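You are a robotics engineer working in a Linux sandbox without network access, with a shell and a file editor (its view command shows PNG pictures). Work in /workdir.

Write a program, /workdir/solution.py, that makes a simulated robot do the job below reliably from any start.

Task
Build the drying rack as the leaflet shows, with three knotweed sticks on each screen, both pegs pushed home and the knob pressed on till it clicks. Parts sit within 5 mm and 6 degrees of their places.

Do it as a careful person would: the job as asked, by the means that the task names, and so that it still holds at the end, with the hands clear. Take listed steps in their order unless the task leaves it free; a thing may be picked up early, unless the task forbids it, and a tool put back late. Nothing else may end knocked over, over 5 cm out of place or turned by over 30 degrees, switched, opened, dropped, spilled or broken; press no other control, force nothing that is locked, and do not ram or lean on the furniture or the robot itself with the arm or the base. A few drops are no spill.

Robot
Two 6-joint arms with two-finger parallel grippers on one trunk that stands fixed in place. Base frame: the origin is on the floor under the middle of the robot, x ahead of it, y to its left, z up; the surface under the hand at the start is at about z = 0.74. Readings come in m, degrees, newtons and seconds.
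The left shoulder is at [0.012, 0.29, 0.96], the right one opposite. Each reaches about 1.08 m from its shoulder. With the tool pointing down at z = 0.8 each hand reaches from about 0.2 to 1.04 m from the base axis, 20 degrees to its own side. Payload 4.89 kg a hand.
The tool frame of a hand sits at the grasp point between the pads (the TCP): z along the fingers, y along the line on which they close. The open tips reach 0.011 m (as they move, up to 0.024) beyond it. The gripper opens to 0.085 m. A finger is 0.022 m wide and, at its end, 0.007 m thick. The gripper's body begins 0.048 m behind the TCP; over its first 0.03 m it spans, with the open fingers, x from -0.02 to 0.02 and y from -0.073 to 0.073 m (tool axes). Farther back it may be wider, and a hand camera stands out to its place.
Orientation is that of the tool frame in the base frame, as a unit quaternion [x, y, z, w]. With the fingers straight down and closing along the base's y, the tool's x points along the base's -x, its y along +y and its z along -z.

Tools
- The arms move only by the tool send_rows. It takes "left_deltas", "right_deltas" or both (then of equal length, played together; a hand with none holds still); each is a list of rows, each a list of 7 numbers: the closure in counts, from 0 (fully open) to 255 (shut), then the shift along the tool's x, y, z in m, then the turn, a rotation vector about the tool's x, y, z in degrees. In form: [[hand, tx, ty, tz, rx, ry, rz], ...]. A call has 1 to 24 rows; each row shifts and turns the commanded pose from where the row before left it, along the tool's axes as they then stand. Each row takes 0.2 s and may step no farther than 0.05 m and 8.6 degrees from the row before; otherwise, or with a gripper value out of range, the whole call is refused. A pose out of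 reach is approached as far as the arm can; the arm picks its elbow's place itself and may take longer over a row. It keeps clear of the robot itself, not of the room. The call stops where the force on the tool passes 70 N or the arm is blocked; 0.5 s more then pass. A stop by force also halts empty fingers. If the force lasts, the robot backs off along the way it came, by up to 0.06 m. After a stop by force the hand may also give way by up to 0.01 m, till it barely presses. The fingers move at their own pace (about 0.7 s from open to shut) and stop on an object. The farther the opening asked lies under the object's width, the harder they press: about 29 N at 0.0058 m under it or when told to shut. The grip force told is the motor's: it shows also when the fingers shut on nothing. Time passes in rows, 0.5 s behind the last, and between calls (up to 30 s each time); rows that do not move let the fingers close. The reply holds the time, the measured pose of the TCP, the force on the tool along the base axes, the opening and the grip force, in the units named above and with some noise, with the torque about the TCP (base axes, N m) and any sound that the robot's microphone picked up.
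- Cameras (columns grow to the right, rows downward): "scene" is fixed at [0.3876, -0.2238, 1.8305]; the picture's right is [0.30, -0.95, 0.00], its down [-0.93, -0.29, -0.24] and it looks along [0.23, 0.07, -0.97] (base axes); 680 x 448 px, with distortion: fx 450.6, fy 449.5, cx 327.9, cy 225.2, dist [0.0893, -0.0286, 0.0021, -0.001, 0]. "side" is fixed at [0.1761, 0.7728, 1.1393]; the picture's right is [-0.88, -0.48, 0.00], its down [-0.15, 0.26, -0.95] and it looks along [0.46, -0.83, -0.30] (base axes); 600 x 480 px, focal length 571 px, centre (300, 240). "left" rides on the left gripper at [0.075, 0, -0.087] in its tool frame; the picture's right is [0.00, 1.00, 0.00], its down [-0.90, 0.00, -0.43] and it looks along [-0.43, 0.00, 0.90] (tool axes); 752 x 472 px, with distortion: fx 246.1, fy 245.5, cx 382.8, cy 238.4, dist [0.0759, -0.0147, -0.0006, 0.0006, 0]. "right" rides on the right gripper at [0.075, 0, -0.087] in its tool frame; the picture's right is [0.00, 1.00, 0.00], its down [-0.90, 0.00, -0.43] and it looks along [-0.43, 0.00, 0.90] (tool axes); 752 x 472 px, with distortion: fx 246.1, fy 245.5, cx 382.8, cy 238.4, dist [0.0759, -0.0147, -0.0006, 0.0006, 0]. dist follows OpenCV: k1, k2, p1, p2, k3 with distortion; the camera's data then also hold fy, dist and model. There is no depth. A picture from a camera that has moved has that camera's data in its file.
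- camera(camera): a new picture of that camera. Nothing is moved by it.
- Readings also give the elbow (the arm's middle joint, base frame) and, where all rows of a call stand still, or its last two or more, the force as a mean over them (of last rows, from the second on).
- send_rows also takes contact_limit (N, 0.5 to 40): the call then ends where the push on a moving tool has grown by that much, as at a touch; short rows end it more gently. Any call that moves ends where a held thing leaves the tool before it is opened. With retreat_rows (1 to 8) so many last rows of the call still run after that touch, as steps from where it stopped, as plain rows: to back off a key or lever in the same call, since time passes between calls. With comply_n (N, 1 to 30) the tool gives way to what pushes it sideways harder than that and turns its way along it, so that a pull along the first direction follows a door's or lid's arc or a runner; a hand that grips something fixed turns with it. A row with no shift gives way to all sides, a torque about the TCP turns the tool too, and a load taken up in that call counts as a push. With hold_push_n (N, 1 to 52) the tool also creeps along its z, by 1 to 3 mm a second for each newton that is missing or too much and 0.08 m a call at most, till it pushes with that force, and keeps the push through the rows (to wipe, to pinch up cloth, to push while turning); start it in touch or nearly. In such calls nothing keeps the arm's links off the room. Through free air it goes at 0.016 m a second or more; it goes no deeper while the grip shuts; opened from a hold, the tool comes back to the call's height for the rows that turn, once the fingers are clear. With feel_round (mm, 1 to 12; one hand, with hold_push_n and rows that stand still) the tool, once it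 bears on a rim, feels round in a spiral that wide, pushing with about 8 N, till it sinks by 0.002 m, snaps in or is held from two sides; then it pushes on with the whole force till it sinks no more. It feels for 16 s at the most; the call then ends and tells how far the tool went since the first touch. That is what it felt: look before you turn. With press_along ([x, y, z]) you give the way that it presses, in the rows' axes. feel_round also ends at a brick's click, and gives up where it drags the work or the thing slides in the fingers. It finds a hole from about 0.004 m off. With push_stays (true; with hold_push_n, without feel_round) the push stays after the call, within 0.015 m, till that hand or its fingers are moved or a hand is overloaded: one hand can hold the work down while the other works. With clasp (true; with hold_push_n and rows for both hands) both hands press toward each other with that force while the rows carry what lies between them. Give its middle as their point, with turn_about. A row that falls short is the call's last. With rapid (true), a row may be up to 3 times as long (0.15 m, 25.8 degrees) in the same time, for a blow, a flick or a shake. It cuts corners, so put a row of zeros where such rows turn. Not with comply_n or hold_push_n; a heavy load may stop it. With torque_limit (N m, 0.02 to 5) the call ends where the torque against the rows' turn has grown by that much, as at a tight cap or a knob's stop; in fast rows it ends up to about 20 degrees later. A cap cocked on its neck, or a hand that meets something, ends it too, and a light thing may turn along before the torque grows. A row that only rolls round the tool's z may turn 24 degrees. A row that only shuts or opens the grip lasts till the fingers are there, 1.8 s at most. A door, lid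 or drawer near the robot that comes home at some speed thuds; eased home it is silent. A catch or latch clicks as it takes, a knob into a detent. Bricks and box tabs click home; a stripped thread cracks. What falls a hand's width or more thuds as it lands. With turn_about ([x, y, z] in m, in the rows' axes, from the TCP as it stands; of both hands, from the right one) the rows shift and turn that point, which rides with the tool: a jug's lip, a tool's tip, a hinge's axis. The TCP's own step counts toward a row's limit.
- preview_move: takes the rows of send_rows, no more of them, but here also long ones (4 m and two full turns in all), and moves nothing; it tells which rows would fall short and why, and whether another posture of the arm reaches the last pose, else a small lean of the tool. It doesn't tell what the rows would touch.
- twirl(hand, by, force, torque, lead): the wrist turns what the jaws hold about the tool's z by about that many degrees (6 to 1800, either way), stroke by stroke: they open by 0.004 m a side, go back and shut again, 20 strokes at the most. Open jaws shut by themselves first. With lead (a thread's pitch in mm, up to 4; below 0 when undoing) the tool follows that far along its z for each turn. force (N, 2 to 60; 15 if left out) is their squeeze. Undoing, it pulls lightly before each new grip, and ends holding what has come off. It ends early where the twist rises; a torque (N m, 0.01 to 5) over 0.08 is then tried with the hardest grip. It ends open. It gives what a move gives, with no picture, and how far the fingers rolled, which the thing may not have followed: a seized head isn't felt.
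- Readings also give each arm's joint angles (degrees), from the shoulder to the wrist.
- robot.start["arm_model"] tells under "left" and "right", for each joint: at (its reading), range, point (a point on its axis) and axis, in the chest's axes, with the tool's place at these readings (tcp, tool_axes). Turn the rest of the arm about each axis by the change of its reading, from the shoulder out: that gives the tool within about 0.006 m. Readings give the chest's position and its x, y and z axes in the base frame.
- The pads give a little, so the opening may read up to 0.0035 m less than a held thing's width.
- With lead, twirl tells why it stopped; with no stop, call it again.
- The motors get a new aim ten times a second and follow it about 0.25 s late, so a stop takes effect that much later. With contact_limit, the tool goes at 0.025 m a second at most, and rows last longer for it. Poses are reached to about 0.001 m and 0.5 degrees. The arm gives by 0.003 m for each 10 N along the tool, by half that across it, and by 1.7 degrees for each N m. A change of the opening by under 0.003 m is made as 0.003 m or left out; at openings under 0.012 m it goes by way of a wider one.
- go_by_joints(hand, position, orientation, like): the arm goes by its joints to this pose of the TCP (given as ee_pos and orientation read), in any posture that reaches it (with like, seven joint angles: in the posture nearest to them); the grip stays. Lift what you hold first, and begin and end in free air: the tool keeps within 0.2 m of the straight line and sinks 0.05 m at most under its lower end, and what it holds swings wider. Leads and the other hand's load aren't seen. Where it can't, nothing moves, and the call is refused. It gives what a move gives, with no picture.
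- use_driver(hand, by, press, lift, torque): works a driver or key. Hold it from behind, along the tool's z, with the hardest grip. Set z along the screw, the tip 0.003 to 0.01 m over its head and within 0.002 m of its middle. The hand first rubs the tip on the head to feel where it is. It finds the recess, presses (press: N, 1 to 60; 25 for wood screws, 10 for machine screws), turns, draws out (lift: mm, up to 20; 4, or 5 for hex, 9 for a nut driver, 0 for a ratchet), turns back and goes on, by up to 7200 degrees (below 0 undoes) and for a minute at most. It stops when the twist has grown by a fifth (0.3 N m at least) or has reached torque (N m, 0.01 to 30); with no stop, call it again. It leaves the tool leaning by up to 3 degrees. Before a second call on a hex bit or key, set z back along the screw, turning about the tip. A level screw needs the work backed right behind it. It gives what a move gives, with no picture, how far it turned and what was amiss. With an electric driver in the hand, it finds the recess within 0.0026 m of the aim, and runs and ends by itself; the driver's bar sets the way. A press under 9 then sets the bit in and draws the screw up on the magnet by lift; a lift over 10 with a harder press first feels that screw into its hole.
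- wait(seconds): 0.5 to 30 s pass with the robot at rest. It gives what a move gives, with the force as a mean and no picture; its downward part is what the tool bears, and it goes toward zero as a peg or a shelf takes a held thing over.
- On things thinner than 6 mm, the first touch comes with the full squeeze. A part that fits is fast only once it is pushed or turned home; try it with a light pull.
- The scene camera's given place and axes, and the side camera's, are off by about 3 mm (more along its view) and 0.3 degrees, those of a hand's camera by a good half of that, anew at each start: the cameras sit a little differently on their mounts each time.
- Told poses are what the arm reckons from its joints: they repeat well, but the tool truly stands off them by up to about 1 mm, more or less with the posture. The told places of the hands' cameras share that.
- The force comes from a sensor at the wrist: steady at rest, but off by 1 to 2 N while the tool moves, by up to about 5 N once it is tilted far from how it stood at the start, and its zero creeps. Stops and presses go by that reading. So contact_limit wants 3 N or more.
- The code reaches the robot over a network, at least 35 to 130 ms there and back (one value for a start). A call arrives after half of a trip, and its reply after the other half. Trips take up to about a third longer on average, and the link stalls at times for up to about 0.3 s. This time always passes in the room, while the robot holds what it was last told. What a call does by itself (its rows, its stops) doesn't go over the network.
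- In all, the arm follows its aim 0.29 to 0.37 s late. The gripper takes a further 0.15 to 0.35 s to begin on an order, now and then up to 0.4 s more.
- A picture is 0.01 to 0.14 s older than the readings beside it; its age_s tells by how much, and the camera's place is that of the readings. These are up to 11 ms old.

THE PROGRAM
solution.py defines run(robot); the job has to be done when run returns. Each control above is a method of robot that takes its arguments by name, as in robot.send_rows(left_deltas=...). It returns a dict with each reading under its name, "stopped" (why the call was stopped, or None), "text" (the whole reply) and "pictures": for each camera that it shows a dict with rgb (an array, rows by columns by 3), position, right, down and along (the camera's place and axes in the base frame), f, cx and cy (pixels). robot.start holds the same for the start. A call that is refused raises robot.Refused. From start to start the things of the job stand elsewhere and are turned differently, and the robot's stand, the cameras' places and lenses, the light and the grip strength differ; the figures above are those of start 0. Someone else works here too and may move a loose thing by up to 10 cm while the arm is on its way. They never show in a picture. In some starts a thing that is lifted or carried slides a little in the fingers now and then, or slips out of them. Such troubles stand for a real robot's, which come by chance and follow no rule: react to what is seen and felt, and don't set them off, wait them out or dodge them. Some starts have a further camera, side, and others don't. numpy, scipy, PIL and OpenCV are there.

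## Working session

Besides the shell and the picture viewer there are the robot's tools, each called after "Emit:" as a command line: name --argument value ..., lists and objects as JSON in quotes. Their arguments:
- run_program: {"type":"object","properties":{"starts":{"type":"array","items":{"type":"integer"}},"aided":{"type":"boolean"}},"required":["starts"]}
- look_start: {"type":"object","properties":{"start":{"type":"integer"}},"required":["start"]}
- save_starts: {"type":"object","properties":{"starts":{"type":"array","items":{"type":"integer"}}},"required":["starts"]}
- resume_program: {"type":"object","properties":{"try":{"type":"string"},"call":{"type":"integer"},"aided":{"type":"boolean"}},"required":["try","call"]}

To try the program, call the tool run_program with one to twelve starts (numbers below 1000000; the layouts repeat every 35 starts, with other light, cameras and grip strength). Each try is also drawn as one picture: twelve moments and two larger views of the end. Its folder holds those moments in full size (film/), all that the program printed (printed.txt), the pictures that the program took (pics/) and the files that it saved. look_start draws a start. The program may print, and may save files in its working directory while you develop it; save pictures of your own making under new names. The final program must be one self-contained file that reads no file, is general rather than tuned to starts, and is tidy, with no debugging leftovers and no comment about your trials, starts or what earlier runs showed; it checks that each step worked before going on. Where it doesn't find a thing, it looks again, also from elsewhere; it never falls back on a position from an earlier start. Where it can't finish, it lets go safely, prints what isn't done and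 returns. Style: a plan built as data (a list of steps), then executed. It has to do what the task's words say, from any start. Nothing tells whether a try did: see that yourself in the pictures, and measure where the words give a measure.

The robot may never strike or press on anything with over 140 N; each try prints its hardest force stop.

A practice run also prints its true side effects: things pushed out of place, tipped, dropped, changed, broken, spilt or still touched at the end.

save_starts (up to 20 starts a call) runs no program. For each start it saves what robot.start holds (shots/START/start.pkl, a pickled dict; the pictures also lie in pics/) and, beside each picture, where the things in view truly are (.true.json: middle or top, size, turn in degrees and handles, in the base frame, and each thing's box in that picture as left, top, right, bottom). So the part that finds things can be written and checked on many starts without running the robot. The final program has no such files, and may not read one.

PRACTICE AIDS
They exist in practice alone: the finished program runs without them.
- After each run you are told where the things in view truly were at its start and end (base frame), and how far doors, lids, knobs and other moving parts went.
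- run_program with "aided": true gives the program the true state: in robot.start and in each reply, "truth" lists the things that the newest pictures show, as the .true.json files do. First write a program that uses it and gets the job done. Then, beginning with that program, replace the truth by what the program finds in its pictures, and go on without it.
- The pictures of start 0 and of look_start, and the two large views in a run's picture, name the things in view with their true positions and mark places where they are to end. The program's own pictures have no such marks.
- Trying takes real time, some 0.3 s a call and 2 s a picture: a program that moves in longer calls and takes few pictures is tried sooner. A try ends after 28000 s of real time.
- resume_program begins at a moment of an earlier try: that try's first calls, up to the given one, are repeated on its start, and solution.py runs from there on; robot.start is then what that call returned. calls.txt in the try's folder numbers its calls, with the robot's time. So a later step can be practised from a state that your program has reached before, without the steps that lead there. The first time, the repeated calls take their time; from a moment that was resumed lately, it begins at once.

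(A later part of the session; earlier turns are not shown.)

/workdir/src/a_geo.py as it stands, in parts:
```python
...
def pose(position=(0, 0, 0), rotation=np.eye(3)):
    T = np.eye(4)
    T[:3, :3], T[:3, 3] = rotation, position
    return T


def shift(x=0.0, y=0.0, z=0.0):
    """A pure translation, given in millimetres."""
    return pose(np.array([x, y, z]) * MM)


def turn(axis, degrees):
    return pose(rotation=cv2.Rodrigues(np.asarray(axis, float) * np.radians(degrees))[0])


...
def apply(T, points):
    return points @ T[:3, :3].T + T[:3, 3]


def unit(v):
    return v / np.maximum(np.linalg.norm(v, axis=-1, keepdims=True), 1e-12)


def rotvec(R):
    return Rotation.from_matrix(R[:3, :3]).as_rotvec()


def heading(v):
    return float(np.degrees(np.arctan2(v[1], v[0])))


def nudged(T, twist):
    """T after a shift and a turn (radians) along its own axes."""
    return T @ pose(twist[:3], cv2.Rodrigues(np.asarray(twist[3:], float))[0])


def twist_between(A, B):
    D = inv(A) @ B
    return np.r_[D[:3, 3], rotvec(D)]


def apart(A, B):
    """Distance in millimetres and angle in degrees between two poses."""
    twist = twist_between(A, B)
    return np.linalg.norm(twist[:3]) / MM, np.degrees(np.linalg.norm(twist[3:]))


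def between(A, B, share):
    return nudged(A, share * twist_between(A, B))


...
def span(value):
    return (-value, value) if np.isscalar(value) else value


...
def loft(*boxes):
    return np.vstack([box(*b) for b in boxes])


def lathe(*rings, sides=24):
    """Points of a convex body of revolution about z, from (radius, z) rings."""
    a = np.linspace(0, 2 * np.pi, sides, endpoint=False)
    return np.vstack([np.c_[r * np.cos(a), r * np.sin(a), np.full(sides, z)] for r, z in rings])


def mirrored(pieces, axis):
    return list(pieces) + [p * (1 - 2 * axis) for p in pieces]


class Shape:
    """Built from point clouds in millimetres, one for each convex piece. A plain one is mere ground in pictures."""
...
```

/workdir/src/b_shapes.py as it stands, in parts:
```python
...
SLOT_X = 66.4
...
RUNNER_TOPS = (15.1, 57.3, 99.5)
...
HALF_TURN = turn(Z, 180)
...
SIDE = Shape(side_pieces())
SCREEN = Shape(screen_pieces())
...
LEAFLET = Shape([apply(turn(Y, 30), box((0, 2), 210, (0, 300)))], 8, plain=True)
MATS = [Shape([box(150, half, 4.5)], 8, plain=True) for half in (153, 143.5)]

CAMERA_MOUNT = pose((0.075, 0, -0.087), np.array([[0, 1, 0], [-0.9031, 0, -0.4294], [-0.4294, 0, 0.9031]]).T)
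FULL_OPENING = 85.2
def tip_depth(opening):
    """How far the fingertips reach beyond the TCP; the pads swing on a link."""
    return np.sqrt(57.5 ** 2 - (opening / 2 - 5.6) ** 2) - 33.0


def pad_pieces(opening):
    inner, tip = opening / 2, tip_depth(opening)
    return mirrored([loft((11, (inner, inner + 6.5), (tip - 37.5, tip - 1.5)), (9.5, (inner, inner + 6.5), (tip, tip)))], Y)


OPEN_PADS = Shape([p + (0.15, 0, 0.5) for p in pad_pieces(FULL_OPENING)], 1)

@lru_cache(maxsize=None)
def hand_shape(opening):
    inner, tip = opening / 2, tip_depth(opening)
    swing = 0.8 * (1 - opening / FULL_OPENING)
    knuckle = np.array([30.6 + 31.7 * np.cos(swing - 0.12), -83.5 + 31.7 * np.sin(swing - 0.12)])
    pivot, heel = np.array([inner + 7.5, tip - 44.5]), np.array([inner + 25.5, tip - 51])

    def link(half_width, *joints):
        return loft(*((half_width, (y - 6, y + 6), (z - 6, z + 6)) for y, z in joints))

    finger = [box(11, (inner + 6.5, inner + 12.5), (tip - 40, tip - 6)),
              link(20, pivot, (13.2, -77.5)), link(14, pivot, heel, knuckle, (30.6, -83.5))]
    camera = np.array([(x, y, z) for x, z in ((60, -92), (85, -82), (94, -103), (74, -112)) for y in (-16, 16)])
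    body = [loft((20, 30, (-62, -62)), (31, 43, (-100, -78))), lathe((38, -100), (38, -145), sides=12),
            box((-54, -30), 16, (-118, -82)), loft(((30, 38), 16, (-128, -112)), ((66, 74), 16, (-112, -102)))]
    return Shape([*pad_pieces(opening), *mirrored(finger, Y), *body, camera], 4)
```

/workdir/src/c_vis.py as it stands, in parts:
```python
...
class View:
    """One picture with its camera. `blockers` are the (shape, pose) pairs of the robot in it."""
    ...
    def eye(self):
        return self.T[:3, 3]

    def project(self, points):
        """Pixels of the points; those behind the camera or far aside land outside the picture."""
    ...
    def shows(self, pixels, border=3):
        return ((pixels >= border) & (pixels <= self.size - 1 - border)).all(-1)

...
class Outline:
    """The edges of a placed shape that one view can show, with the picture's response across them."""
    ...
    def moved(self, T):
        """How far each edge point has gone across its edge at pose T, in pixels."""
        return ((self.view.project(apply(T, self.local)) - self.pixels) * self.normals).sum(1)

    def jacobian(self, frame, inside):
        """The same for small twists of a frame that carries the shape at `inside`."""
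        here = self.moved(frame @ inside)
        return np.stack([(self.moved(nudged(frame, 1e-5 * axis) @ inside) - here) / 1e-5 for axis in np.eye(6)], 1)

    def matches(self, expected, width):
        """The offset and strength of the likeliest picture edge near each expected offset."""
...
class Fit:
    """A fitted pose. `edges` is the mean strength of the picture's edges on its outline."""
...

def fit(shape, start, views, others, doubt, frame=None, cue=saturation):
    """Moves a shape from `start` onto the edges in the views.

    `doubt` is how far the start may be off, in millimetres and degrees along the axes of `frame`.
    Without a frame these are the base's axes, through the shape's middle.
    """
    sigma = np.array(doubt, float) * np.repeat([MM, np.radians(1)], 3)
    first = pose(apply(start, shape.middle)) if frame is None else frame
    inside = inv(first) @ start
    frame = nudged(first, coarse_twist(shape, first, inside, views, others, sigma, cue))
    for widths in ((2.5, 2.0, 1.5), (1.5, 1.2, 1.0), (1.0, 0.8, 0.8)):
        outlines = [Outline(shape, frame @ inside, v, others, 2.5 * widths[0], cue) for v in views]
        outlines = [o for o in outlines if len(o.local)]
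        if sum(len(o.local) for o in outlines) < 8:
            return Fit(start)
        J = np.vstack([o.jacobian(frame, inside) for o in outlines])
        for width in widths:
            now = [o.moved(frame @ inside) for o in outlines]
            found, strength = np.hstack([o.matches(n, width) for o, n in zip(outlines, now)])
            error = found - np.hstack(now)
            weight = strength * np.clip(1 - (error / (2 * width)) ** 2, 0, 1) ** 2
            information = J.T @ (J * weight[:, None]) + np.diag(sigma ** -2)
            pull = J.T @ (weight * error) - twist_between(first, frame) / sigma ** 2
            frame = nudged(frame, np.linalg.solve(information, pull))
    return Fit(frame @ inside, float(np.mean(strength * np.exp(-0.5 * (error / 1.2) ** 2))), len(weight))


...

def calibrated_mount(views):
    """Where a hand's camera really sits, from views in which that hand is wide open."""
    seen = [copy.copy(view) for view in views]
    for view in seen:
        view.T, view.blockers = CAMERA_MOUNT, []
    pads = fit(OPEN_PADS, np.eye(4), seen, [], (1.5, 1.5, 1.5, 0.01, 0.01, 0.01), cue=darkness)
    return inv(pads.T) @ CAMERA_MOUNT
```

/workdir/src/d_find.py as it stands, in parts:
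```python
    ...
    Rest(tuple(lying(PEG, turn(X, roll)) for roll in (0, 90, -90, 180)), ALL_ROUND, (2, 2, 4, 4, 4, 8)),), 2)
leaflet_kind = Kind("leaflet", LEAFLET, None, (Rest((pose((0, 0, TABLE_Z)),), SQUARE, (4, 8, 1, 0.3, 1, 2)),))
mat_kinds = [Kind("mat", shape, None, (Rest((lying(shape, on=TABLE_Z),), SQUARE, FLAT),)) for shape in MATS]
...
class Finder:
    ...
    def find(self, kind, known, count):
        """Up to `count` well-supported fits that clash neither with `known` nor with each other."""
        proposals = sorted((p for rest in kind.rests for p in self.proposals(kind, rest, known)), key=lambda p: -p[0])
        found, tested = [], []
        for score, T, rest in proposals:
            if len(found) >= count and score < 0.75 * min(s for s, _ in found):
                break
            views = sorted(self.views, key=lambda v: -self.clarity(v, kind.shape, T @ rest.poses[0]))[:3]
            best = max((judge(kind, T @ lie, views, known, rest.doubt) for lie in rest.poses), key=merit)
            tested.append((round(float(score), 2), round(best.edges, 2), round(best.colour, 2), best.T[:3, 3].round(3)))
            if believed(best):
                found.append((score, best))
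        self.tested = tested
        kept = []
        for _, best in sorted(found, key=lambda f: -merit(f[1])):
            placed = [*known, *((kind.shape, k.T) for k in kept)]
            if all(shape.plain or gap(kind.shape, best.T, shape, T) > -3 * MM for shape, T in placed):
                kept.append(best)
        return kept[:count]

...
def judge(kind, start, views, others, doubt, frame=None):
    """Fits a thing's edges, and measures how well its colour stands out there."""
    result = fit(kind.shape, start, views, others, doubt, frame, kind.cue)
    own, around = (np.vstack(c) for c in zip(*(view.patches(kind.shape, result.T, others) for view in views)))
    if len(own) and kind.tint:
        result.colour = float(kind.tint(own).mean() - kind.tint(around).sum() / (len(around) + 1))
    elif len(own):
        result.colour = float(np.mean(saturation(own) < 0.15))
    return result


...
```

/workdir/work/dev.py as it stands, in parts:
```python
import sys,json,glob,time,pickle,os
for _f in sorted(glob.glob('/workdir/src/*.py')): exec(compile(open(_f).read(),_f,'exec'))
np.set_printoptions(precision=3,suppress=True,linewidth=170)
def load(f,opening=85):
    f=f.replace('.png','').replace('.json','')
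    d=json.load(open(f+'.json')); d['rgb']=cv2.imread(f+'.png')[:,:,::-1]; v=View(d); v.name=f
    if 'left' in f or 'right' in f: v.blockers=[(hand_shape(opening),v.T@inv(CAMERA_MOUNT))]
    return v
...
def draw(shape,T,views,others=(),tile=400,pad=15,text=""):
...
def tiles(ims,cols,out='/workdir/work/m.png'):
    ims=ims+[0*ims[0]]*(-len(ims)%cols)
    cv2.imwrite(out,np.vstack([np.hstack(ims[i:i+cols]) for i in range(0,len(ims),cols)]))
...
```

```bash
cd /workdir; sed -i 's/SQUARE, (4, 8, 1, 0.3, 1, 2))/SQUARE, (3, 14, 1, 0.3, 1, 2))/' src/d_find.py; cd work; cat > s1.py <<'EOF'
from dev import *
DOWN=turn(Y,180)
def rack(level):
    O=[(SIDE,shift(-SLOT_X)),(SIDE,HALF_TURN@shift(-SLOT_X))]
    S=shift(0,0.6,RUNNER_TOPS[level]); return O,S
H=hand_shape(23)
for level in (0,1,2):
  O,S=rack(level)
  for j in (-1,0,1):
    R=[]
    for th in (0,4,8,12,16,20,25):
      for s in (0,8,16,22,28,34):
        for ph in (0,-10,-20,-30,10,20,30):
          for h in (0,3,6):
            if (j==-1 and ph<0) or (j==1 and ph>0) or (j==0 and ph<0): continue
            if level and (th>8 or h>0): continue
            # tool x toward camera; stick frame x
            G=shift(s)@turn(Y,th)@turn(X,180)@shift(z=3.5-24.4)
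            for sg in (1,):
              T=S@shift(0,34*j,12+h)@turn(X,ph)@shift(s)@turn(Y,-th)@turn(X,180)@shift(z=3.5-24.4)
              a=min(gap(H,T,sh,U) for sh,U in O); b=gap(H,T,SCREEN,S)
              R.append((round(a*1e3,1),round(b*1e3,1),th,s,ph,h))
    for h in (0,3,6):
        Q=[r for r in R if r[5]==h and r[1]>0.5]
        if Q: print(level,j,h,sorted(Q,key=lambda r:-min(r[0],6)+0.001*(r[2]+r[3]+abs(r[4])))[:5])
EOF
time python s1.py
```

```text
0 0 0 [(np.float64(-5.0), np.float64(1.4), 4, 16, 10, 0), (np.float64(-5.5), np.float64(1.6), 0, 16, 10, 0), (np.float64(-5.8), np.float64(4.7), 0, 0, 0, 0), (np.float64(-5.9), np.float64(1.6), 0, 8, 10, 0), (np.float64(-6.1), np.float64(1.1), 20, 22, 0, 0)]
0 0 3 [(np.float64(2.3), np.float64(1.6), 0, 16, 20, 3), (np.float64(-3.4), np.float64(1.6), 0, 8, 20, 3), (np.float64(-3.4), np.float64(1.3), 4, 16, 20, 3), (np.float64(-3.5), np.float64(0.8), 12, 16, 20, 3), (np.float64(-4.8), np.float64(1.1), 8, 16, 20, 3)]
0 0 6 [(np.float64(3.7), np.float64(2.1), 0, 16, 30, 6), (np.float64(3.3), np.float64(4.4), 0, 16, 20, 6), (np.float64(-0.2), np.float64(0.6), 12, 22, 20, 6), (np.float64(-2.2), np.float64(3.8), 8, 16, 20, 6), (np.float64(-2.4), np.float64(1.9), 4, 16, 30, 6)]
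0 1 3 [(np.float64(6.0), np.float64(0.9), 0, 22, 0, 3), (np.float64(6.5), np.float64(1.2), 8, 22, 0, 3), (np.float64(6.6), np.float64(0.6), 8, 28, 0, 3), (np.float64(6.6), np.float64(0.6), 12, 28, 0, 3), (np.float64(5.1), np.float64(1.2), 8, 16, 0, 3)]
0 1 6 [(np.float64(6.0), np.float64(2.9), 0, 22, 0, 6), (np.float64(6.6), np.float64(4.0), 8, 16, 0, 6), (np.float64(6.6), np.float64(3.4), 4, 22, 0, 6), (np.float64(6.6), np.float64(4.0), 8, 22, 0, 6), (np.float64(7.0), np.float64(1.7), 0, 22, -10, 6)]
1 0 0 [(np.float64(8.6), np.float64(4.7), 0, 8, 0, 0), (np.float64(8.2), np.float64(4.0), 4, 8, 0, 0), (np.float64(10.7), np.float64(4.7), 0, 16, 0, 0), (np.float64(8.7), np.float64(1.6), 0, 8, 10, 0), (np.float64(11.8), np.float64(4.0), 4, 16, 0, 0)]
2 0 0 [(20.0, np.float64(4.7), 0, 0, 0, 0), (20.0, np.float64(4.0), 4, 0, 0, 0), (20.0, np.float64(4.7), 0, 8, 0, 0), (20.0, np.float64(3.7), 8, 0, 0, 0), (20.0, np.float64(1.6), 0, 0, 10, 0)]
real	0m4.632s
user	0m4.960s
sys	0m0.060s
```

```bash
cd /workdir/work; cat > s1.py <<'EOF'
from dev import *
def rack(level):
    O=[(SIDE,shift(-SLOT_X)),(SIDE,HALF_TURN@shift(-SLOT_X))]
    S=shift(0,0.6,RUNNER_TOPS[level]); return O,S
H=hand_shape(22)
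for level in (0,1):
  O,S=rack(level)
  for j in (-1,0,1):
    R=[]
    for th in (-10,0,5,10,15,20,25):
      for s in (-34,-26,-18,-10,0,10,18,26):
        for ph in (0,-8,-16,-24,-35,8,16,24,35):
          for h in (1,3,5,7):
            if level and abs(th)>5: continue
            T=S@shift(0,34*j,12+h)@turn(X,ph)@shift(s)@turn(Y,-th)@turn(X,180)@shift(z=3.5-24.4)
            b=gap(H,T,SCREEN,S)
            if b<0.0005: continue
            a=min(gap(H,T,sh,U) for sh,U in O)
            R.append((float(round(a*1e3,1)),float(round(b*1e3,1)),th,s,ph,h))
    for h in (1,3,5,7):
      for sg in (0,1):
        Q=[r for r in R if r[5]==h and (r[3]>12)==sg and r[0]>1]
        if Q and (level==0 or h<4): print(level,j,h,sg,sorted(Q,key=lambda r:-min(r[0],5)+0.001*(abs(r[2])+abs(r[3])+abs(r[4])))[:4])
EOF
time python s1.py
```

```text
0 0 1 1 [(3.5, 0.8, 0, 18, -16, 1), (3.2, 0.9, 0, 18, 16, 1)]
0 0 3 1 [(4.5, 2.8, 0, 18, 16, 3), (4.3, 2.8, 0, 18, -16, 3), (2.7, 0.8, 0, 18, -24, 3), (2.3, 0.8, 0, 18, 24, 3)]
0 0 5 1 [(4.5, 4.2, 0, 18, -16, 5), (4.5, 2.6, 0, 18, -24, 5), (4.4, 4.2, 0, 18, 16, 5), (4.0, 2.4, 0, 18, 24, 5)]
0 0 7 1 [(4.5, 4.2, 0, 18, -16, 7), (4.5, 3.8, 0, 18, 24, 7), (4.5, 2.0, 0, 18, -35, 7), (4.5, 1.8, 0, 18, 35, 7)]
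0 1 3 0 [(2.9, 0.8, -10, 0, 0, 3), (2.4, 1.6, 5, 10, 0, 3)]
0 1 3 1 [(6.6, 0.9, 10, 26, 0, 3), (4.6, 1.6, 5, 18, 0, 3), (4.5, 2.5, 0, 18, 0, 3), (4.5, 0.9, 10, 18, 0, 3)]
0 1 5 0 [(4.4, 3.6, 5, 10, 0, 5), (3.5, 2.8, -10, 0, 0, 5), (3.3, 0.7, -10, 0, -8, 5), (3.1, 1.4, 5, 10, -8, 5)]
0 1 5 1 [(5.7, 4.2, 0, 18, 0, 5), (5.7, 3.6, 5, 18, 0, 5), (5.4, 1.4, 5, 18, -8, 5), (6.6, 2.5, 5, 26, 0, 5)]
0 1 7 0 [(5.3, 5.5, 5, 10, 0, 7), (5.0, 2.8, 5, 10, -8, 7), (5.2, 0.5, -10, 0, -16, 7), (5.3, 1.1, 5, 10, -16, 7)]
0 1 7 1 [(6.6, 4.9, 0, 18, 0, 7), (6.6, 5.4, 5, 18, 0, 7), (6.1, 3.7, 0, 18, -8, 7), (5.2, 4.7, 10, 18, 0, 7)]
1 -1 3 0 [(5.7, 0.9, 5, 10, -16, 3), (4.5, 1.6, 0, 10, -16, 3), (3.8, 0.7, 0, 10, -24, 3), (1.4, 1.6, 0, 0, -16, 3)]
1 -1 3 1 [(8.1, 1.6, 0, 18, -16, 3), (7.3, 0.9, 5, 18, -16, 3), (7.5, 0.7, 0, 18, -24, 3), (8.1, 0.5, 5, 18, -24, 3)]
1 0 1 0 [(6.6, 5.7, 0, 0, 0, 1), (6.5, 2.9, 0, 0, -8, 1), (6.4, 2.9, 0, 0, 8, 1), (9.6, 5.7, 0, 10, 0, 1)]
1 0 1 1 [(12.4, 4.2, 0, 18, 0, 1), (13.2, 4.0, 5, 18, 0, 1), (12.3, 2.9, 0, 18, -8, 1), (12.3, 2.9, 0, 18, 8, 1)]
1 0 3 0 [(7.4, 7.7, 0, 0, 0, 3), (7.4, 4.9, 0, 0, -8, 3), (7.4, 4.9, 0, 0, 8, 3), (10.6, 7.7, 0, 10, 0, 3)]
1 0 3 1 [(12.4, 4.2, 0, 18, 0, 3), (14.7, 4.1, 5, 18, 0, 3), (12.4, 4.2, 0, 18, -8, 3), (12.4, 4.2, 0, 18, 8, 3)]
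1 1 1 0 [(6.7, 2.0, 0, 10, 8, 1), (8.1, 1.4, 5, 10, 8, 1), (3.4, 2.0, 0, 0, 8, 1), (2.5, 1.0, 0, 10, 16, 1)]
1 1 1 1 [(9.4, 2.0, 0, 18, 8, 1), (10.1, 1.4, 5, 18, 8, 1), (6.0, 1.0, 0, 18, 16, 1), (6.0, 0.7, 5, 18, 16, 1)]
1 1 3 0 [(8.0, 2.5, 0, 0, 0, 3), (6.6, 1.6, 5, 0, 0, 3), (7.2, 2.5, 0, -10, 0, 3), (12.2, 2.5, 0, 10, 0, 3)]
1 1 3 1 [(12.4, 2.5, 0, 18, 0, 3), (15.1, 1.6, 5, 18, 0, 3), (10.9, 4.0, 0, 18, 8, 3), (12.0, 3.4, 5, 18, 8, 3)]
real	0m11.077s
user	0m11.664s
sys	0m0.052s
```

```bash
cd /workdir; ls runs/005_start0/pics | grep png; cat work/g2.py work/g3.py; python -c "
import pickle; d=pickle.load(open('runs/005_start0/grip.pkl','rb')); print(type(d),len(d)); 
for x in d: print([ (type(y).__name__ if not isinstance(y,(str,int,float)) else y) for y in x])"
```

```text
000_left.png
000_right.png
000_scene.png
000_side.png
006_left.png
007_right.png
011_left.png
012_right.png
016_left.png
017_right.png
022_left.png
023_right.png
028_left.png
029_right.png
033_left.png
034_right.png
039_left.png
040_right.png
044_left.png
045_right.png
049_left.png
050_right.png
import sys; sys.path.insert(0,'work')
from g1 import *
X,Y,Z=np.eye(3); D='runs/004_start0/pics/'
L=lambda n:Cam.load(D+n)
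a=ortho(L('003_left'),np.array([0.73,0.15,0.762]),Y,X,(-80,80),(-80,80),0.2,5)
b=ortho(L('037_right'),np.array([0.735,-0.440+0.005,0.75]),X,-Z,(-80,80),(-205,5),0.25,5)
c=ortho(L('039_right'),np.array([0.585,-0.440+0.005,0.75]),X,-Z,(-65,65),(-205,5),0.25,5)
h=max(i.shape[0] for i in (a,b,c))
cv2.imwrite('work/m.png',np.hstack([np.pad(i,((0,h-i.shape[0]),(0,0),(0,0))) for i in (a,b,c)]))
a=ortho(L('026_left'),np.array([0.741,-0.054,0.772]),np.array([.1045,.9945,0]),np.array([.9945,-.1045,0]),(-105,105),(-70,70),0.2,5)
b=ortho(L('056_right'),np.array([0.619,-0.366,0.761]),np.array([.9998,-.0175,0]),np.array([.0175,.9998,0]),(-105,105),(-30,30),0.2,5)
cv2.imwrite('work/a.png',np.vstack([a,b]))
import sys,glob; sys.path.insert(0,'work')
from cam import *
ims=[]
for s in range(12):
    fs=sorted(glob.glob(f'runs/007_start{s}/pics/*left.png')); c=Cam.load(fs[-1])
    U,V=np.meshgrid(np.arange(0.56,-0.0,-0.00115),np.arange(0.95,0.37,-0.00115))
    uv=c.proj(np.dstack([V,U,0*U+0.752])).astype(np.float32)
    im=cv2.remap(c.rgb[:,:,::-1],uv[...,0],uv[...,1],cv2.INTER_CUBIC); cv2.putText(im,str(s),(5,25),0,0.8,(0,255,255),2); ims.append(im)
cv2.imwrite('work/m.png',np.vstack([np.hstack(ims[i:i+4]) for i in (0,4,8)]))
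<class 'list'> 9
['y0', 'dict', 'dict', 'tuple', 0.0852]
['x0', 'dict', 'dict', 'tuple', 0.0852]
['x60', 'dict', 'dict', 'tuple', 0.0653]
['x120', 'dict', 'dict', 'tuple', 0.0451]
['x180', 'dict', 'dict', 'tuple', 0.0252]
['x210', 'dict', 'dict', 'tuple', 0.0151]
['x255', 'dict', 'dict', 'tuple', 0.0]
['y255', 'dict', 'dict', 'tuple', 0.0]
['xm255', 'dict', 'dict', 'tuple', 0.0]
```

```bash
cd /workdir/work; cat > g4.py <<'EOF'
from dev import *
D='/workdir/runs/005_start0/pics/'
V={n:load(D+n) for n in ('006_left','007_right','011_left','012_right','033_left','034_right','039_left','040_right','044_left','045_right','049_left','050_right')}
ims=[]
for a,b,w in (('006_left','007_right',85),('033_left','034_right',15),('044_left','045_right',0),('049_left','050_right',0)):
  for cam,tool in ((a,b),(b,a)):
    v=V[cam]; v.blockers=[]; T=V[tool].T@inv(CAMERA_MOUNT)
    q=v.project(T[:3,3][None])[0]
    if not v.shows(q): continue
    print(cam,q,np.linalg.norm(T[:3,3]-v.eye))
    if np.linalg.norm(T[:3,3]-v.eye)<0.45 and 'left' in cam: ims+=draw(hand_shape(w),T,[v],tile=800,pad=20)
tiles(ims,2)
EOF
python g4.py
```

```text
006_left [379.867 128.488] 0.26930622853108027
033_left [379.727 128.731] 0.2695318234266383
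044_left [379.972 127.862] 0.2694856054215891
049_left [380.903 129.585] 0.26962837440182796
```

View /workdir/work/m.png

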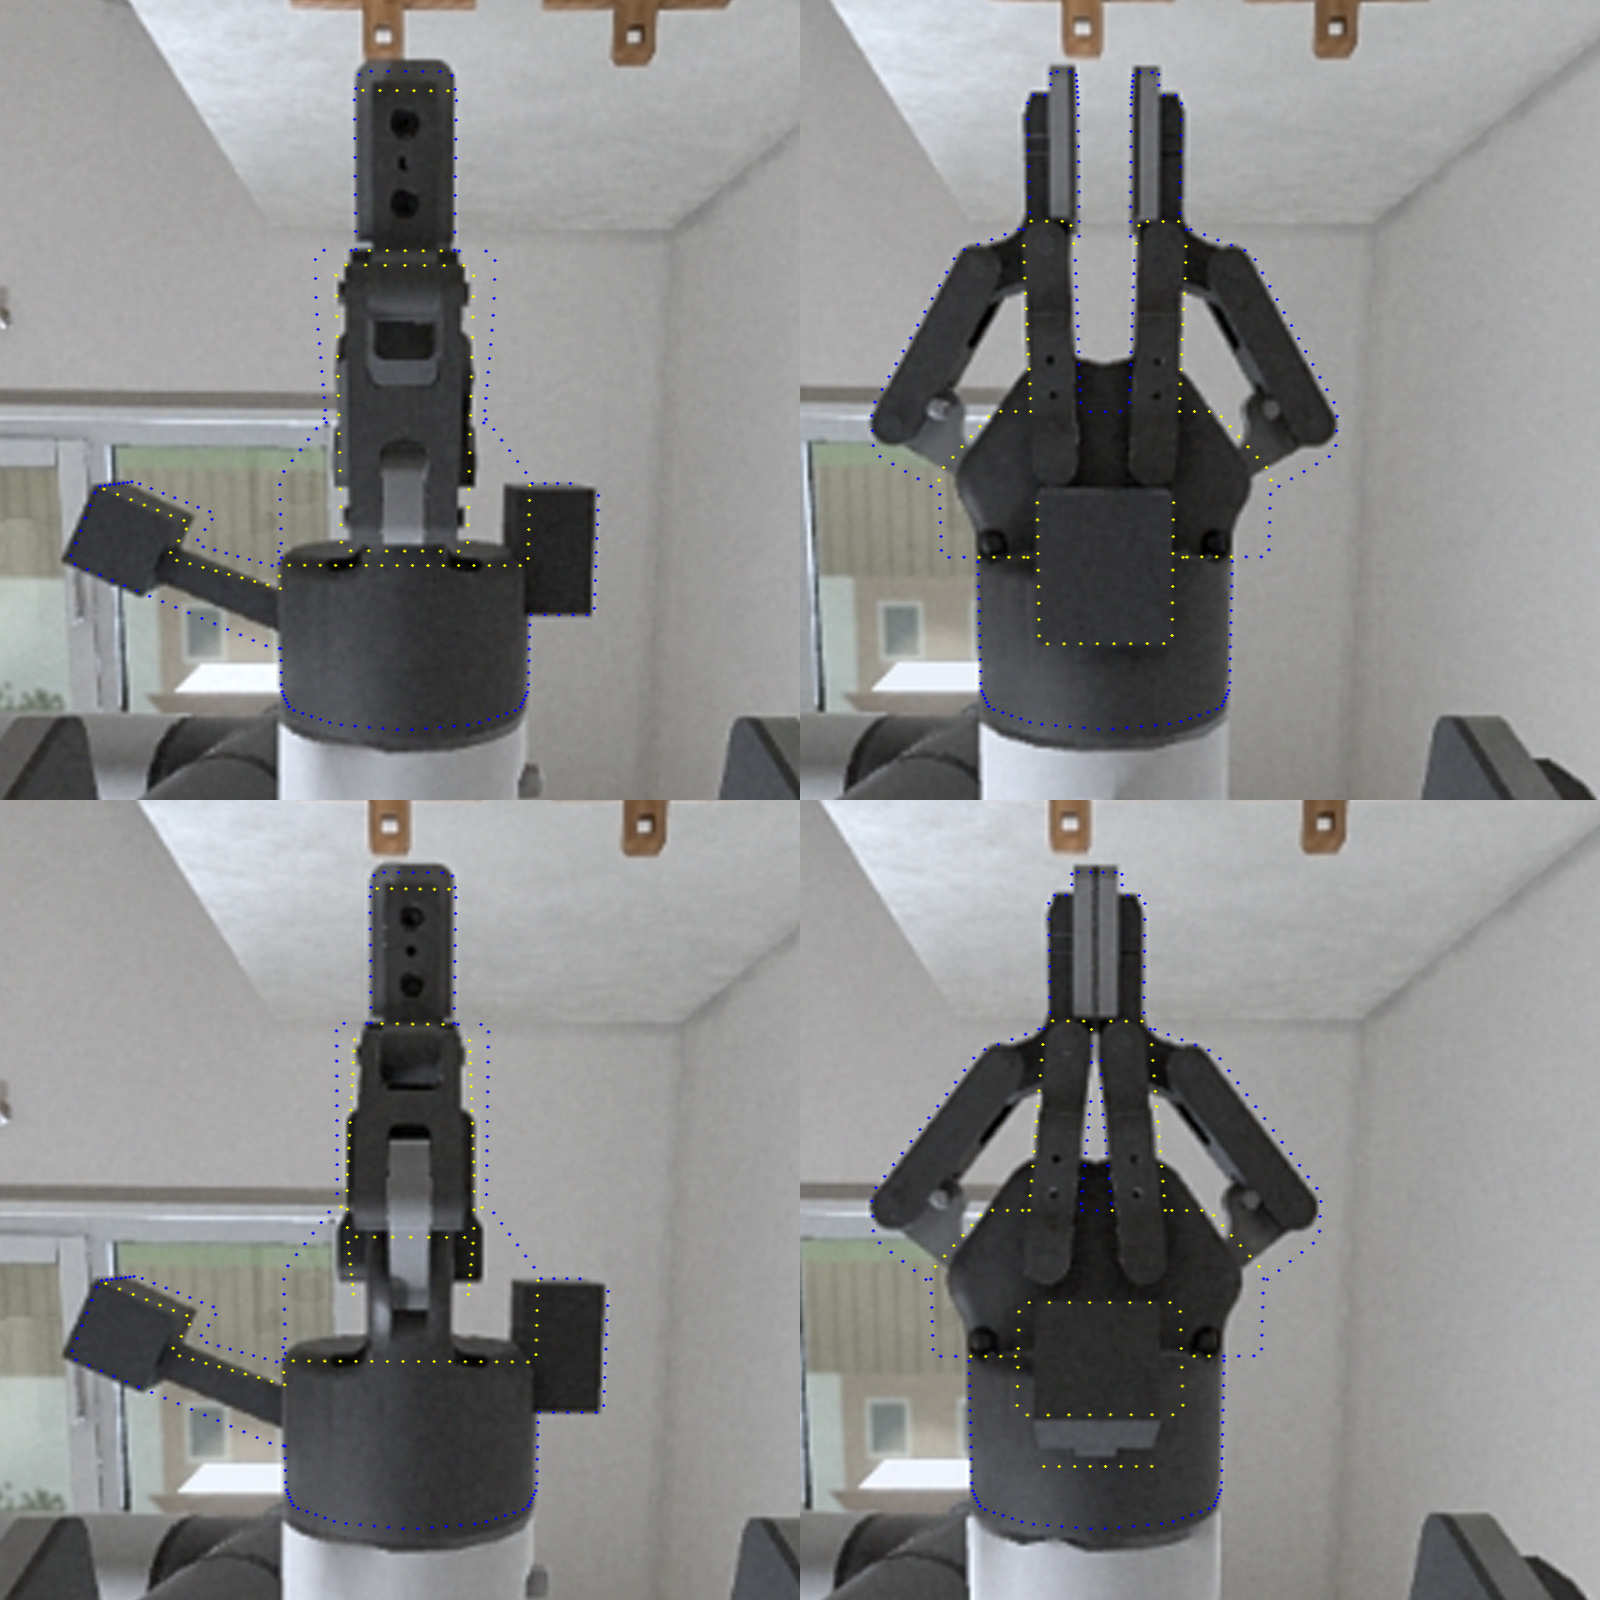

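```bash
cd /workdir; python - <<'EOF'
p='src/b_shapes.py'; s=open(p).read()
a=s.index("    def link(half_width")
s=s[:a]+'''    def joints(half_width, *centres):
        return np.vstack([lathe((6.5, -half_width), (6.5, half_width), sides=8)[:, [2, 0, 1]] + (0, *c) for c in centres])

    def prism(half_width, *corners):
        return np.array([(x, y, z) for x, z in corners for y in span(half_width)])

    finger = [box(11, (inner + 6.5, inner + 12.5), (tip - 40, tip - 6)),
              np.vstack([joints(15, pivot), joints(20, (13.2, -77.5))]), joints(15, pivot, heel, knuckle, (30.6, -83.5))]
    body = [loft((14, 15, (-48, -48)), (14, 39, (-98, -80))), lathe((38, -97), (38, -145), sides=12),
            box((-54, -30), 16, (-118, -82))]
    camera = [prism(13, (62, -93), (87, -81), (97, -101), (72, -113)), prism(6, (36, -108), (36, -121), (70, -94), (74, -104))]
    return Shape([*pad_pieces(opening), *mirrored(finger, Y), *body, *camera], 4)
'''
open(p,'w').write(s)
EOF
cd work; cat > s1.py <<'EOF'
from dev import *
def rack(level):
    O=[(SIDE,shift(-SLOT_X)),(SIDE,HALF_TURN@shift(-SLOT_X))]
    S=shift(0,0.6,RUNNER_TOPS[level]); return O,S
H=hand_shape(21); print(len(H.skeleton),H.planes.shape)
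for level in (0,):
  O,S=rack(level)
  for j in (-1,0,1):
    R=[]
    for th in (0,4,8,12,16):
      for s in (0,6,12,16,20,26,32):
        for ph in (0,-6,-12,-18,-24,6,12,18,24):
          for h,dy in ((1,0),(3,0),(5,0),(5,-2.5*j),(7,-2.5*j),(9,-2.5*j)):
            T=S@shift(0,34*j+dy,12+h)@turn(X,ph)@shift(s)@turn(Y,-th)@turn(X,180)@shift(z=3.5-24.4)
            b=gap(H,T,SCREEN,S)
            if b<0.0008: continue
            a=min(gap(H,T,sh,U) for sh,U in O)
            R.append((float(round(a*1e3,1)),float(round(b*1e3,1)),th,s,ph,h,dy))
    for h in (1,3,5,7,9):
      for sg in (0,1):
        Q=[r for r in R if r[5]==h and (r[3]>16)==sg and r[0]>1]
        if Q and (level==0 or h<4): print(level,j,h,sg,sorted(Q,key=lambda r:-min(r[0],7)+0.001*(abs(r[2])+abs(r[3])+abs(r[4])))[:4])
EOF
time python s1.py
```

```text
1959 (13, 20, 4)
0 -1 5 0 [(5.9, 1.1, 0, 16, 0, 5, 2.5), (5.9, 1.1, 4, 16, 0, 5, 2.5), (4.9, 1.1, 4, 12, 0, 5, 2.5), (4.4, 1.1, 0, 12, 0, 5, 2.5)]
0 -1 5 1 [(7.0, 1.1, 0, 20, 0, 5, 2.5), (7.0, 1.1, 4, 26, 0, 5, 2.5), (5.9, 1.1, 4, 20, 0, 5, 2.5), (5.9, 1.1, 8, 20, 0, 5, 2.5)]
0 -1 7 0 [(5.9, 1.1, 0, 16, 0, 7, 2.5), (5.9, 1.1, 4, 12, 0, 7, 2.5), (5.9, 1.1, 4, 16, 0, 7, 2.5), (5.6, 1.1, 0, 12, 0, 7, 2.5)]
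0 -1 7 1 [(7.0, 1.1, 0, 20, 0, 7, 2.5), (6.6, 1.1, 4, 26, 0, 7, 2.5), (5.9, 1.1, 4, 20, 0, 7, 2.5), (5.9, 1.1, 8, 20, 0, 7, 2.5)]
0 -1 9 0 [(7.7, 0.8, 4, 16, 6, 9, 2.5), (7.1, 0.8, 8, 16, 6, 9, 2.5), (6.9, 0.8, 4, 12, 6, 9, 2.5), (6.7, 0.9, 0, 16, 6, 9, 2.5)]
0 -1 9 1 [(7.0, 1.6, 0, 20, 0, 9, 2.5), (9.9, 0.9, 0, 20, 6, 9, 2.5), (8.4, 0.8, 4, 20, 6, 9, 2.5), (8.2, 0.9, 0, 26, 6, 9, 2.5)]
0 0 1 0 [(2.7, 2.0, 0, 16, -12, 1, 0), (2.7, 2.1, 0, 16, 12, 1, 0), (1.9, 2.1, 0, 12, 12, 1, 0), (1.8, 2.0, 0, 12, -12, 1, 0)]
0 0 1 1 [(3.5, 2.0, 0, 20, -12, 1, 0), (3.4, 2.1, 0, 20, 12, 1, 0), (2.0, 1.6, 4, 20, 12, 1, 0), (1.9, 1.5, 4, 20, -12, 1, 0)]
0 0 3 0 [(4.5, 4.0, 0, 16, -12, 3, 0), (4.5, 3.8, 0, 16, 12, 3, 0), (2.0, 4.0, 0, 12, -12, 3, 0), (1.9, 3.8, 0, 12, 12, 3, 0)]
0 0 3 1 [(3.9, 2.2, 0, 20, -12, 3, 0), (3.9, 2.2, 0, 20, 12, 3, 0), (2.8, 2.1, 0, 20, -18, 3, 0), (2.6, 2.1, 0, 20, 18, 3, 0)]
0 0 5 0 [(5.1, 5.4, 0, 16, 12, 5, 0), (5.1, 5.4, 0, 16, 12, 5, -0.0), (5.0, 5.3, 0, 16, -12, 5, 0), (5.0, 5.3, 0, 16, -12, 5, -0.0)]
0 0 5 1 [(4.9, 2.2, 0, 20, 12, 5, 0), (4.9, 2.2, 0, 20, 12, 5, -0.0), (4.8, 2.2, 0, 20, -12, 5, 0), (4.8, 2.2, 0, 20, -12, 5, -0.0)]
0 0 7 0 [(5.0, 6.2, 0, 16, 12, 7, -0.0), (4.9, 6.2, 0, 16, -12, 7, -0.0), (4.7, 5.8, 0, 16, -18, 7, -0.0), (4.4, 5.7, 0, 16, 18, 7, -0.0)]
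0 0 7 1 [(6.5, 0.9, 4, 26, -12, 7, -0.0), (6.4, 0.9, 4, 26, 12, 7, -0.0), (5.9, 2.2, 0, 20, -12, 7, -0.0), (5.9, 2.2, 0, 20, 12, 7, -0.0)]
0 0 9 0 [(5.2, 6.2, 0, 16, -12, 9, -0.0), (5.2, 6.2, 0, 16, 12, 9, -0.0), (5.1, 6.2, 0, 16, -18, 9, -0.0), (5.1, 6.2, 0, 16, 18, 9, -0.0)]
0 0 9 1 [(6.9, 2.8, 4, 26, -12, 9, -0.0), (6.6, 1.0, 4, 26, -18, 9, -0.0), (6.6, 1.0, 4, 26, 18, 9, -0.0), (6.3, 2.8, 4, 26, 12, 9, -0.0)]
0 1 1 0 [(2.2, 1.7, 0, 16, 6, 1, 0), (2.0, 1.7, 0, 12, 6, 1, 0)]
0 1 1 1 [(2.0, 1.7, 0, 20, 6, 1, 0), (2.0, 1.0, 4, 20, 6, 1, 0)]
0 1 3 0 [(5.8, 1.1, 8, 16, 0, 3, 0), (5.1, 2.4, 0, 16, 0, 3, 0), (4.4, 1.8, 4, 16, 0, 3, 0), (3.7, 1.8, 4, 12, 0, 3, 0)]
0 1 3 1 [(7.0, 1.1, 8, 20, 0, 3, 0), (6.5, 2.2, 0, 20, 0, 3, 0), (5.8, 1.8, 4, 20, 0, 3, 0), (2.1, 2.0, 4, 20, 6, 3, 0)]
0 1 5 0 [(6.6, 4.4, 0, 16, 0, 5, 0), (6.6, 4.4, 0, 16, 0, 5, -2.5), (6.6, 3.1, 8, 16, 0, 5, 0), (6.4, 3.7, 4, 16, 0, 5, 0)]
0 1 5 1 [(8.0, 3.0, 0, 20, 0, 5, 0), (7.0, 3.0, 0, 20, 0, 5, -2.5), (7.8, 3.3, 4, 20, 0, 5, 0), (7.1, 3.3, 4, 20, 0, 5, -2.5)]
0 1 7 0 [(7.1, 5.7, 4, 16, 0, 7, -2.5), (7.4, 1.0, 0, 0, -24, 7, -2.5), (8.0, 1.0, 0, 6, -24, 7, -2.5), (7.2, 2.3, 4, 16, -12, 7, -2.5)]
0 1 7 1 [(7.0, 3.8, 0, 20, 0, 7, -2.5), (7.1, 4.5, 4, 20, 0, 7, -2.5), (8.1, 3.0, 0, 20, -6, 7, -2.5), (7.1, 5.1, 8, 20, 0, 7, -2.5)]
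0 1 9 0 [(7.1, 8.4, 0, 12, 0, 9, -2.5), (7.1, 7.0, 0, 16, 0, 9, -2.5), (7.1, 7.7, 4, 12, 0, 9, -2.5), (7.1, 7.3, 4, 16, 0, 9, -2.5)]
0 1 9 1 [(7.0, 5.8, 0, 20, 0, 9, -2.5), (7.1, 6.3, 4, 20, 0, 9, -2.5), (9.9, 4.2, 0, 20, -6, 9, -2.5), (7.1, 6.9, 8, 20, 0, 9, -2.5)]
real	0m10.213s
user	0m19.808s
sys	0m0.064s
```

```bash
cd /workdir
python - <<'EOF'
p='src/c_vis.py'; s=open(p).read()
a=s.index("def fit(shape"); b=s.index("def calibrated_mount")
s=s[:a]+'''def fit(members, views, others, doubt, frame=None, cue=saturation):
    """Moves (shape, pose) pairs as one body onto the edges in the views; gives the first one's pose.

    `doubt` is how far they may be off, in millimetres and degrees along the axes of `frame`.
    Without a frame these are the robot's axes, through the first shape's middle.
    """
    sigma = np.array(doubt, float) * np.repeat([MM, np.radians(1)], 3)
    first = pose(apply(members[0][1], members[0][0].middle)) if frame is None else frame
    carried = [(shape, inv(first) @ T) for shape, T in members]

    def outlines(frame, reach_px):
        placed = [(shape, frame @ inside) for shape, inside in carried]
        found = [(Outline(shape, T, view, [*others, *placed[:k], *placed[k + 1:]], reach_px(view), cue), carried[k][1])
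                 for k, (shape, T) in enumerate(placed) for view in views]
        return [(outline, inside) for outline, inside in found if len(outline.local)]

    def search_px(view):
        travel = 2.5 * (sigma[:3].max() + sigma[3:].max() * members[0][0].radius)
        return np.clip(travel * view.focal[0] / max(np.linalg.norm(first[:3, 3] - view.eye), 0.08), 4, 60)

    frame = nudged(first, coarse_twist(outlines(first, search_px), first, sigma))
    for widths in ((2.5, 2.0, 1.5), (1.2, 1.0, 0.8, 0.8)):
        seen = outlines(frame, lambda view: 2.5 * widths[0])
        if sum(len(o.local) for o, _ in seen) < 8:
            return Fit(members[0][1])
        J = np.vstack([o.jacobian(frame, inside) for o, inside in seen])
        for width in widths:
            now = [o.moved(frame @ inside) for o, inside in seen]
            found, strength = np.hstack([o.matches(n, width) for (o, _), n in zip(seen, now)])
            error = found - np.hstack(now)
            weight = strength * np.clip(1 - (error / (2 * width)) ** 2, 0, 1) ** 2
            information = J.T @ (J * weight[:, None]) + np.diag(sigma ** -2)
            pull = J.T @ (weight * error) - twist_between(first, frame) / sigma ** 2
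            frame = nudged(frame, np.linalg.solve(information, pull))
    return Fit(frame @ carried[0][1], float(np.mean(strength * np.exp(-0.5 * (error / 1.2) ** 2))), len(weight))


def coarse_twist(outlines, frame, sigma):
    """The best of many twists within the doubt, judged by the edge responses."""
    noise = np.random.default_rng(0).standard_normal((1500, 6)).clip(-2.5, 2.5)
    noise[0] = 0
    some = slice(None, None, 1 + sum(len(o.local) for o, _ in outlines) // 400)
    tables = [(o.response[some], o.jacobian(frame, inside)[some], o.offsets) for o, inside in outlines]
    best = np.zeros(6)
    for scale, blur in ((1.0, 3.0), (0.4, 2.0), (0.15, 1.0)) if tables else ():
        twists = best + noise * sigma * scale
        score, count = 0, 0
        for response, J, offsets in tables:
            smooth = cv2.GaussianBlur(response, (0, 1), blur)
            column = ((J @ twists.T - offsets[0]) / Outline.STEP + 0.5).clip(0, len(offsets) - 1).astype(int)
            score, count = score + np.take_along_axis(smooth, column, 1).sum(0), count + len(J)
        best = twists[np.argmax(score / count - 0.002 * ((twists / sigma) ** 2).sum(1))]
    return best


'''+s[b:]
s=s.replace("pads = fit(OPEN_PADS, np.eye(4), seen,","pads = fit([(OPEN_PADS, np.eye(4))], seen,")
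open(p,'w').write(s)
p='src/d_find.py'; s=open(p).read()
s=s.replace("result = fit(kind.shape, start, views,","result = fit([(kind.shape, start)], views,")
s=s.replace("T[:3, 3].round(3)))","T[:3, 3].round(3)))  # dev").replace("        self.tested = tested\n","        self.tested = tested  # dev\n").replace("        found, tested = [], []\n","        found = []\n        tested = []  # dev\n")
open(p,'w').write(s)
p='src/b_shapes.py'; s=open(p).read()
a=s.index("@lru_cache(maxsize=None)\ndef hand_shape")
s=s[:a]+'''@lru_cache(maxsize=None)
def hand_shapes(opening):
    """The fingertips and the rest of the hand, in the tool's frame."""
    inner, tip = opening / 2, tip_depth(opening)
    swing = 0.8 * (1 - opening / FULL_OPENING) - 0.12
    knuckle = (30.6 + 31.7 * np.cos(swing), -83.5 + 31.7 * np.sin(swing))
    pivot, heel = (inner + 7.5, tip - 44.5), (inner + 25.5, tip - 51)

    def joints(half_width, *centres):
        return np.vstack([lathe((6.5, -half_width), (6.5, half_width), sides=8)[:, [2, 0, 1]] + (0, *c) for c in centres])

    def prism(half_width, *corners):
        return np.array([(x, y, z) for x, z in corners for y in span(half_width)])

    backing = box(11, (inner + 6.5, inner + 12.5), (tip - 40, tip - 6))
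    links = [np.vstack([joints(15, pivot), joints(20, (13.2, -77.5))]), joints(15, pivot, heel, knuckle, (30.6, -83.5))]
    body = [loft((14, 15, (-48, -48)), (14, 39, (-98, -80))), lathe((38, -97), (38, -145), sides=12),
            box((-54, -30), 16, (-118, -82))]
    camera = [prism(13, (62, -93), (87, -81), (97, -101), (72, -113)), prism(6, (36, -108), (36, -121), (70, -94), (74, -104))]
    return Shape([*pad_pieces(opening), *mirrored([backing], Y)], 3), Shape([*mirrored(links, Y), *body, *camera], 6)
'''
s=s.replace("MATS = [","TABLE = Shape([box(2000, 2000, (-100, 0))], 2000, plain=True)\nCLEATS = Shape(mirrored(mirrored([box((27.5, 33), (9, 22), (-8, -2))], X), Y), plain=True)\nMATS = [")
open(p,'w').write(s)
EOF
sed -i "s/v.blockers=\[(hand_shape(opening),v.T@inv(CAMERA_MOUNT))\]/v.blockers=[(sh,v.T@inv(CAMERA_MOUNT)) for sh in hand_shapes(opening)]/; s/^for _f in sorted(glob.glob('\/workdir\/src\/\*.py'))/for _f in sorted(glob.glob('\/workdir\/src\/[a-y]*.py'))/" work/dev.py
cat > src/e_arm.py <<'EOF'


# ---------------------------------------------------------------------------
# An arm: kinematics, moves, grip and camera
# ---------------------------------------------------------------------------

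class Setback(Exception):
    """An attempt went wrong in a way that a new attempt may put right."""


class Chain:
    """The joints of one arm, from the robot's own model of it. Angles here are in radians."""

    def __init__(self, start, name, tool):
        model = start["arm_model"][name]
        chest = pose(start["chest position"], np.array(start["chest axes"]).T)
        self.used = [k for k, axis in enumerate(model["axis"]) if np.any(axis)]
        self.points = apply(chest, np.array(model["point"])[self.used])
        self.axes = unit(np.array(model["axis"])[self.used] @ chest[:3, :3].T)
        self.home = np.radians(model["at"])[self.used]
        self.limits = np.radians(np.array(model["range"])[self.used] + [6, -6])
        self.tool = tool

    def forward(self, q):
        """The tool's pose, and a point and the direction of each joint's axis."""
        T, points, axes = np.eye(4), [], []
        for point, axis, angle in zip(self.points, self.axes, q - self.home):
            points.append(apply(T, point))
            axes.append(T[:3, :3] @ axis)
            R = cv2.Rodrigues(axis * angle)[0]
            T = T @ pose(point - R @ point, R)
        return T @ self.tool, np.array(points), np.array(axes)

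    def solve(self, goal):
        """Joint angles for a tool pose in the arm's usual posture; None if there are none."""
        q = self.home.copy()
        swing = heading(goal[:3, 3] - self.points[0]) - heading(self.tool[:3, 3] - self.points[0])
        q[0] += np.radians(swing) * self.axes[0, 2]
        T, _, axes = self.forward(q)
        q[-1] += rotvec(goal @ inv(T)) @ axes[-1]
        for _ in range(15):
            T, points, axes = self.forward(q)
            error = np.r_[goal[:3, 3] - T[:3, 3], rotvec(goal @ inv(T))]
            if np.abs(error).max() < 1e-4:
                q[-1] = (q[-1] + np.pi) % (2 * np.pi) - np.pi
                return q if ((q > self.limits[:, 0]) & (q < self.limits[:, 1])).all() else None
            J = np.vstack([np.cross(axes, T[:3, 3] - points).T, axes.T])
            step = np.linalg.solve(J.T @ J + 1e-5 * np.eye(6), J.T @ error)
            q += step * min(1, 0.5 / np.abs(step).max())
        return None

    def bones(self, q):
        """Centres of balls, 0.05 m in radius, that cover the forearm and the wrist."""
        T, points, axes = self.forward(q)
        wrist = points[-1] - 0.1 * T[:3, 2]
        corners = [points[2], points[3], points[4], wrist, points[-1]]
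        return np.vstack([np.linspace(a, b, int(np.linalg.norm(b - a) / 0.03) + 2) for a, b in zip(corners, corners[1:])])


class Arm:
    def __init__(self, robot, name):
        self.robot, self.name = robot, name
        self.reply = robot.start
        self.chain = Chain(robot.start, name, self.T)
        self.aim = self.T
        self.asked = FULL_OPENING
        self.mount = None
        self.load = None
        self.in_hand = np.eye(4)

    def reading(self, what):
        return np.array(self.reply[f"{self.name}_{what}"], float)

    @property
    def T(self):
        return pose(self.reading("ee_pos"), Rotation.from_quat(self.reading("orientation")).as_matrix())

    @property
    def joints(self):
        return np.radians(self.reading("joint angles"))[self.chain.used]

    @property
    def opening(self):
        return float(self.reading("grip_width")) / MM

    @property
    def shapes(self):
        return hand_shapes(round(self.opening))

    def send(self, twists, **options):
        """Sends rows; tells why they were cut short, or None."""
        closure = int(round(np.clip(255 * (1 - self.asked / FULL_OPENING), 0, 255)))
        for first in range(0, len(twists), 24):
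            rows = [[closure, *map(float, t[:3]), *map(float, np.degrees(t[3:]))] for t in twists[first:first + 24]]
            self.reply = self.robot.send_rows(**{f"{self.name}_deltas": rows}, **options)
            for twist in twists[first:first + 24]:
                self.aim = nudged(self.aim, twist)
            log_move(self, rows, options)  # dev
            if self.reply["stopped"] or "hold_push_n" in options:
                self.aim = self.T
                return self.reply["stopped"]
        return None

    def move(self, *poses, stride=0.04, **options):
        """Straight moves through the poses."""
        twists, last = [], self.aim
        for goal in poses:
            distance, angle = apart(last, goal)
            count = int(max(distance * MM / stride, angle / 8)) + 1
            stops = [between(last, goal, k / count) for k in range(count + 1)]
            twists += [twist_between(a, b) for a, b in zip(stops, stops[1:])]
            last = goal
        return self.send(twists, **options)

    def grip(self, opening):
        if opening != self.asked:
            self.asked = opening
            self.send([np.zeros(6)])

    def look(self):
        """A new picture from this hand, placed by the tool's pose and the camera's true mount."""
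        view = View(self.robot.camera(camera=self.name)["pictures"][self.name])
        log_view(self, view)  # dev
        view.T = self.T @ (CAMERA_MOUNT if self.mount is None else self.mount)
        view.blockers = [(shape, self.T) for shape in self.shapes]
        return view
EOF
cat > work/k1.py <<'EOF'
from dev import *
st=pickle.load(open('/workdir/shots/0/start.pkl','rb'))
class R: start=st
for h in ('left','right'):
    a=Arm(R,h); c=a.chain
    print(np.degrees(c.limits).T)
    rng=np.random.default_rng(0); bad=0;t=time.time();n=0
    for i in range(500):
        q=np.radians([rng.uniform(-60,60),rng.uniform(0,80),rng.uniform(10,130),0,rng.uniform(40,140),rng.uniform(-165,165)]); q[3]=q[1]+q[2]+np.radians(rng.uniform(-45,45))
        T=c.forward(q)[0]
        if T[2,3]<0.74 or T[0,3]<0.25: continue
        n+=1; s=c.solve(T)
        if s is None or np.abs(s-q).max()>0.02: bad+=1; print(np.degrees(q).round(),None if s is None else np.degrees(s).round())
    print(bad,n,(time.time()-t)/n)
    print(c.bones(c.home)[-12:])
EOF
cd work; python k1.py | tail -50
```

```text
[[-164.  -89.    8.  -60. -164. -169.]
 [ 164.  106.  158.  267.  164.  169.]]
0 341 0.001125517478786256
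[[0.467 0.155 1.277]
 [0.458 0.131 1.277]
 [0.458 0.131 1.277]
 [0.481 0.123 1.277]
 [0.505 0.114 1.277]
 [0.528 0.106 1.277]
 [0.552 0.097 1.277]
 [0.552 0.097 1.277]
 [0.552 0.097 1.252]
 [0.552 0.097 1.227]
 [0.552 0.097 1.202]
 [0.552 0.097 1.177]]
[[-164.  -89.    8.  -60. -164. -169.]
 [ 164.  106.  158.  267.  164.  169.]]
0 341 0.0011373202472138614
[[ 0.562 -0.398  1.318]
 [ 0.566 -0.373  1.318]
 [ 0.566 -0.373  1.318]
 [ 0.591 -0.378  1.318]
 [ 0.616 -0.382  1.318]
 [ 0.64  -0.387  1.318]
 [ 0.665 -0.391  1.318]
 [ 0.665 -0.391  1.318]
 [ 0.665 -0.391  1.293]
 [ 0.665 -0.391  1.268]
 [ 0.665 -0.391  1.243]
 [ 0.665 -0.391  1.218]]
```

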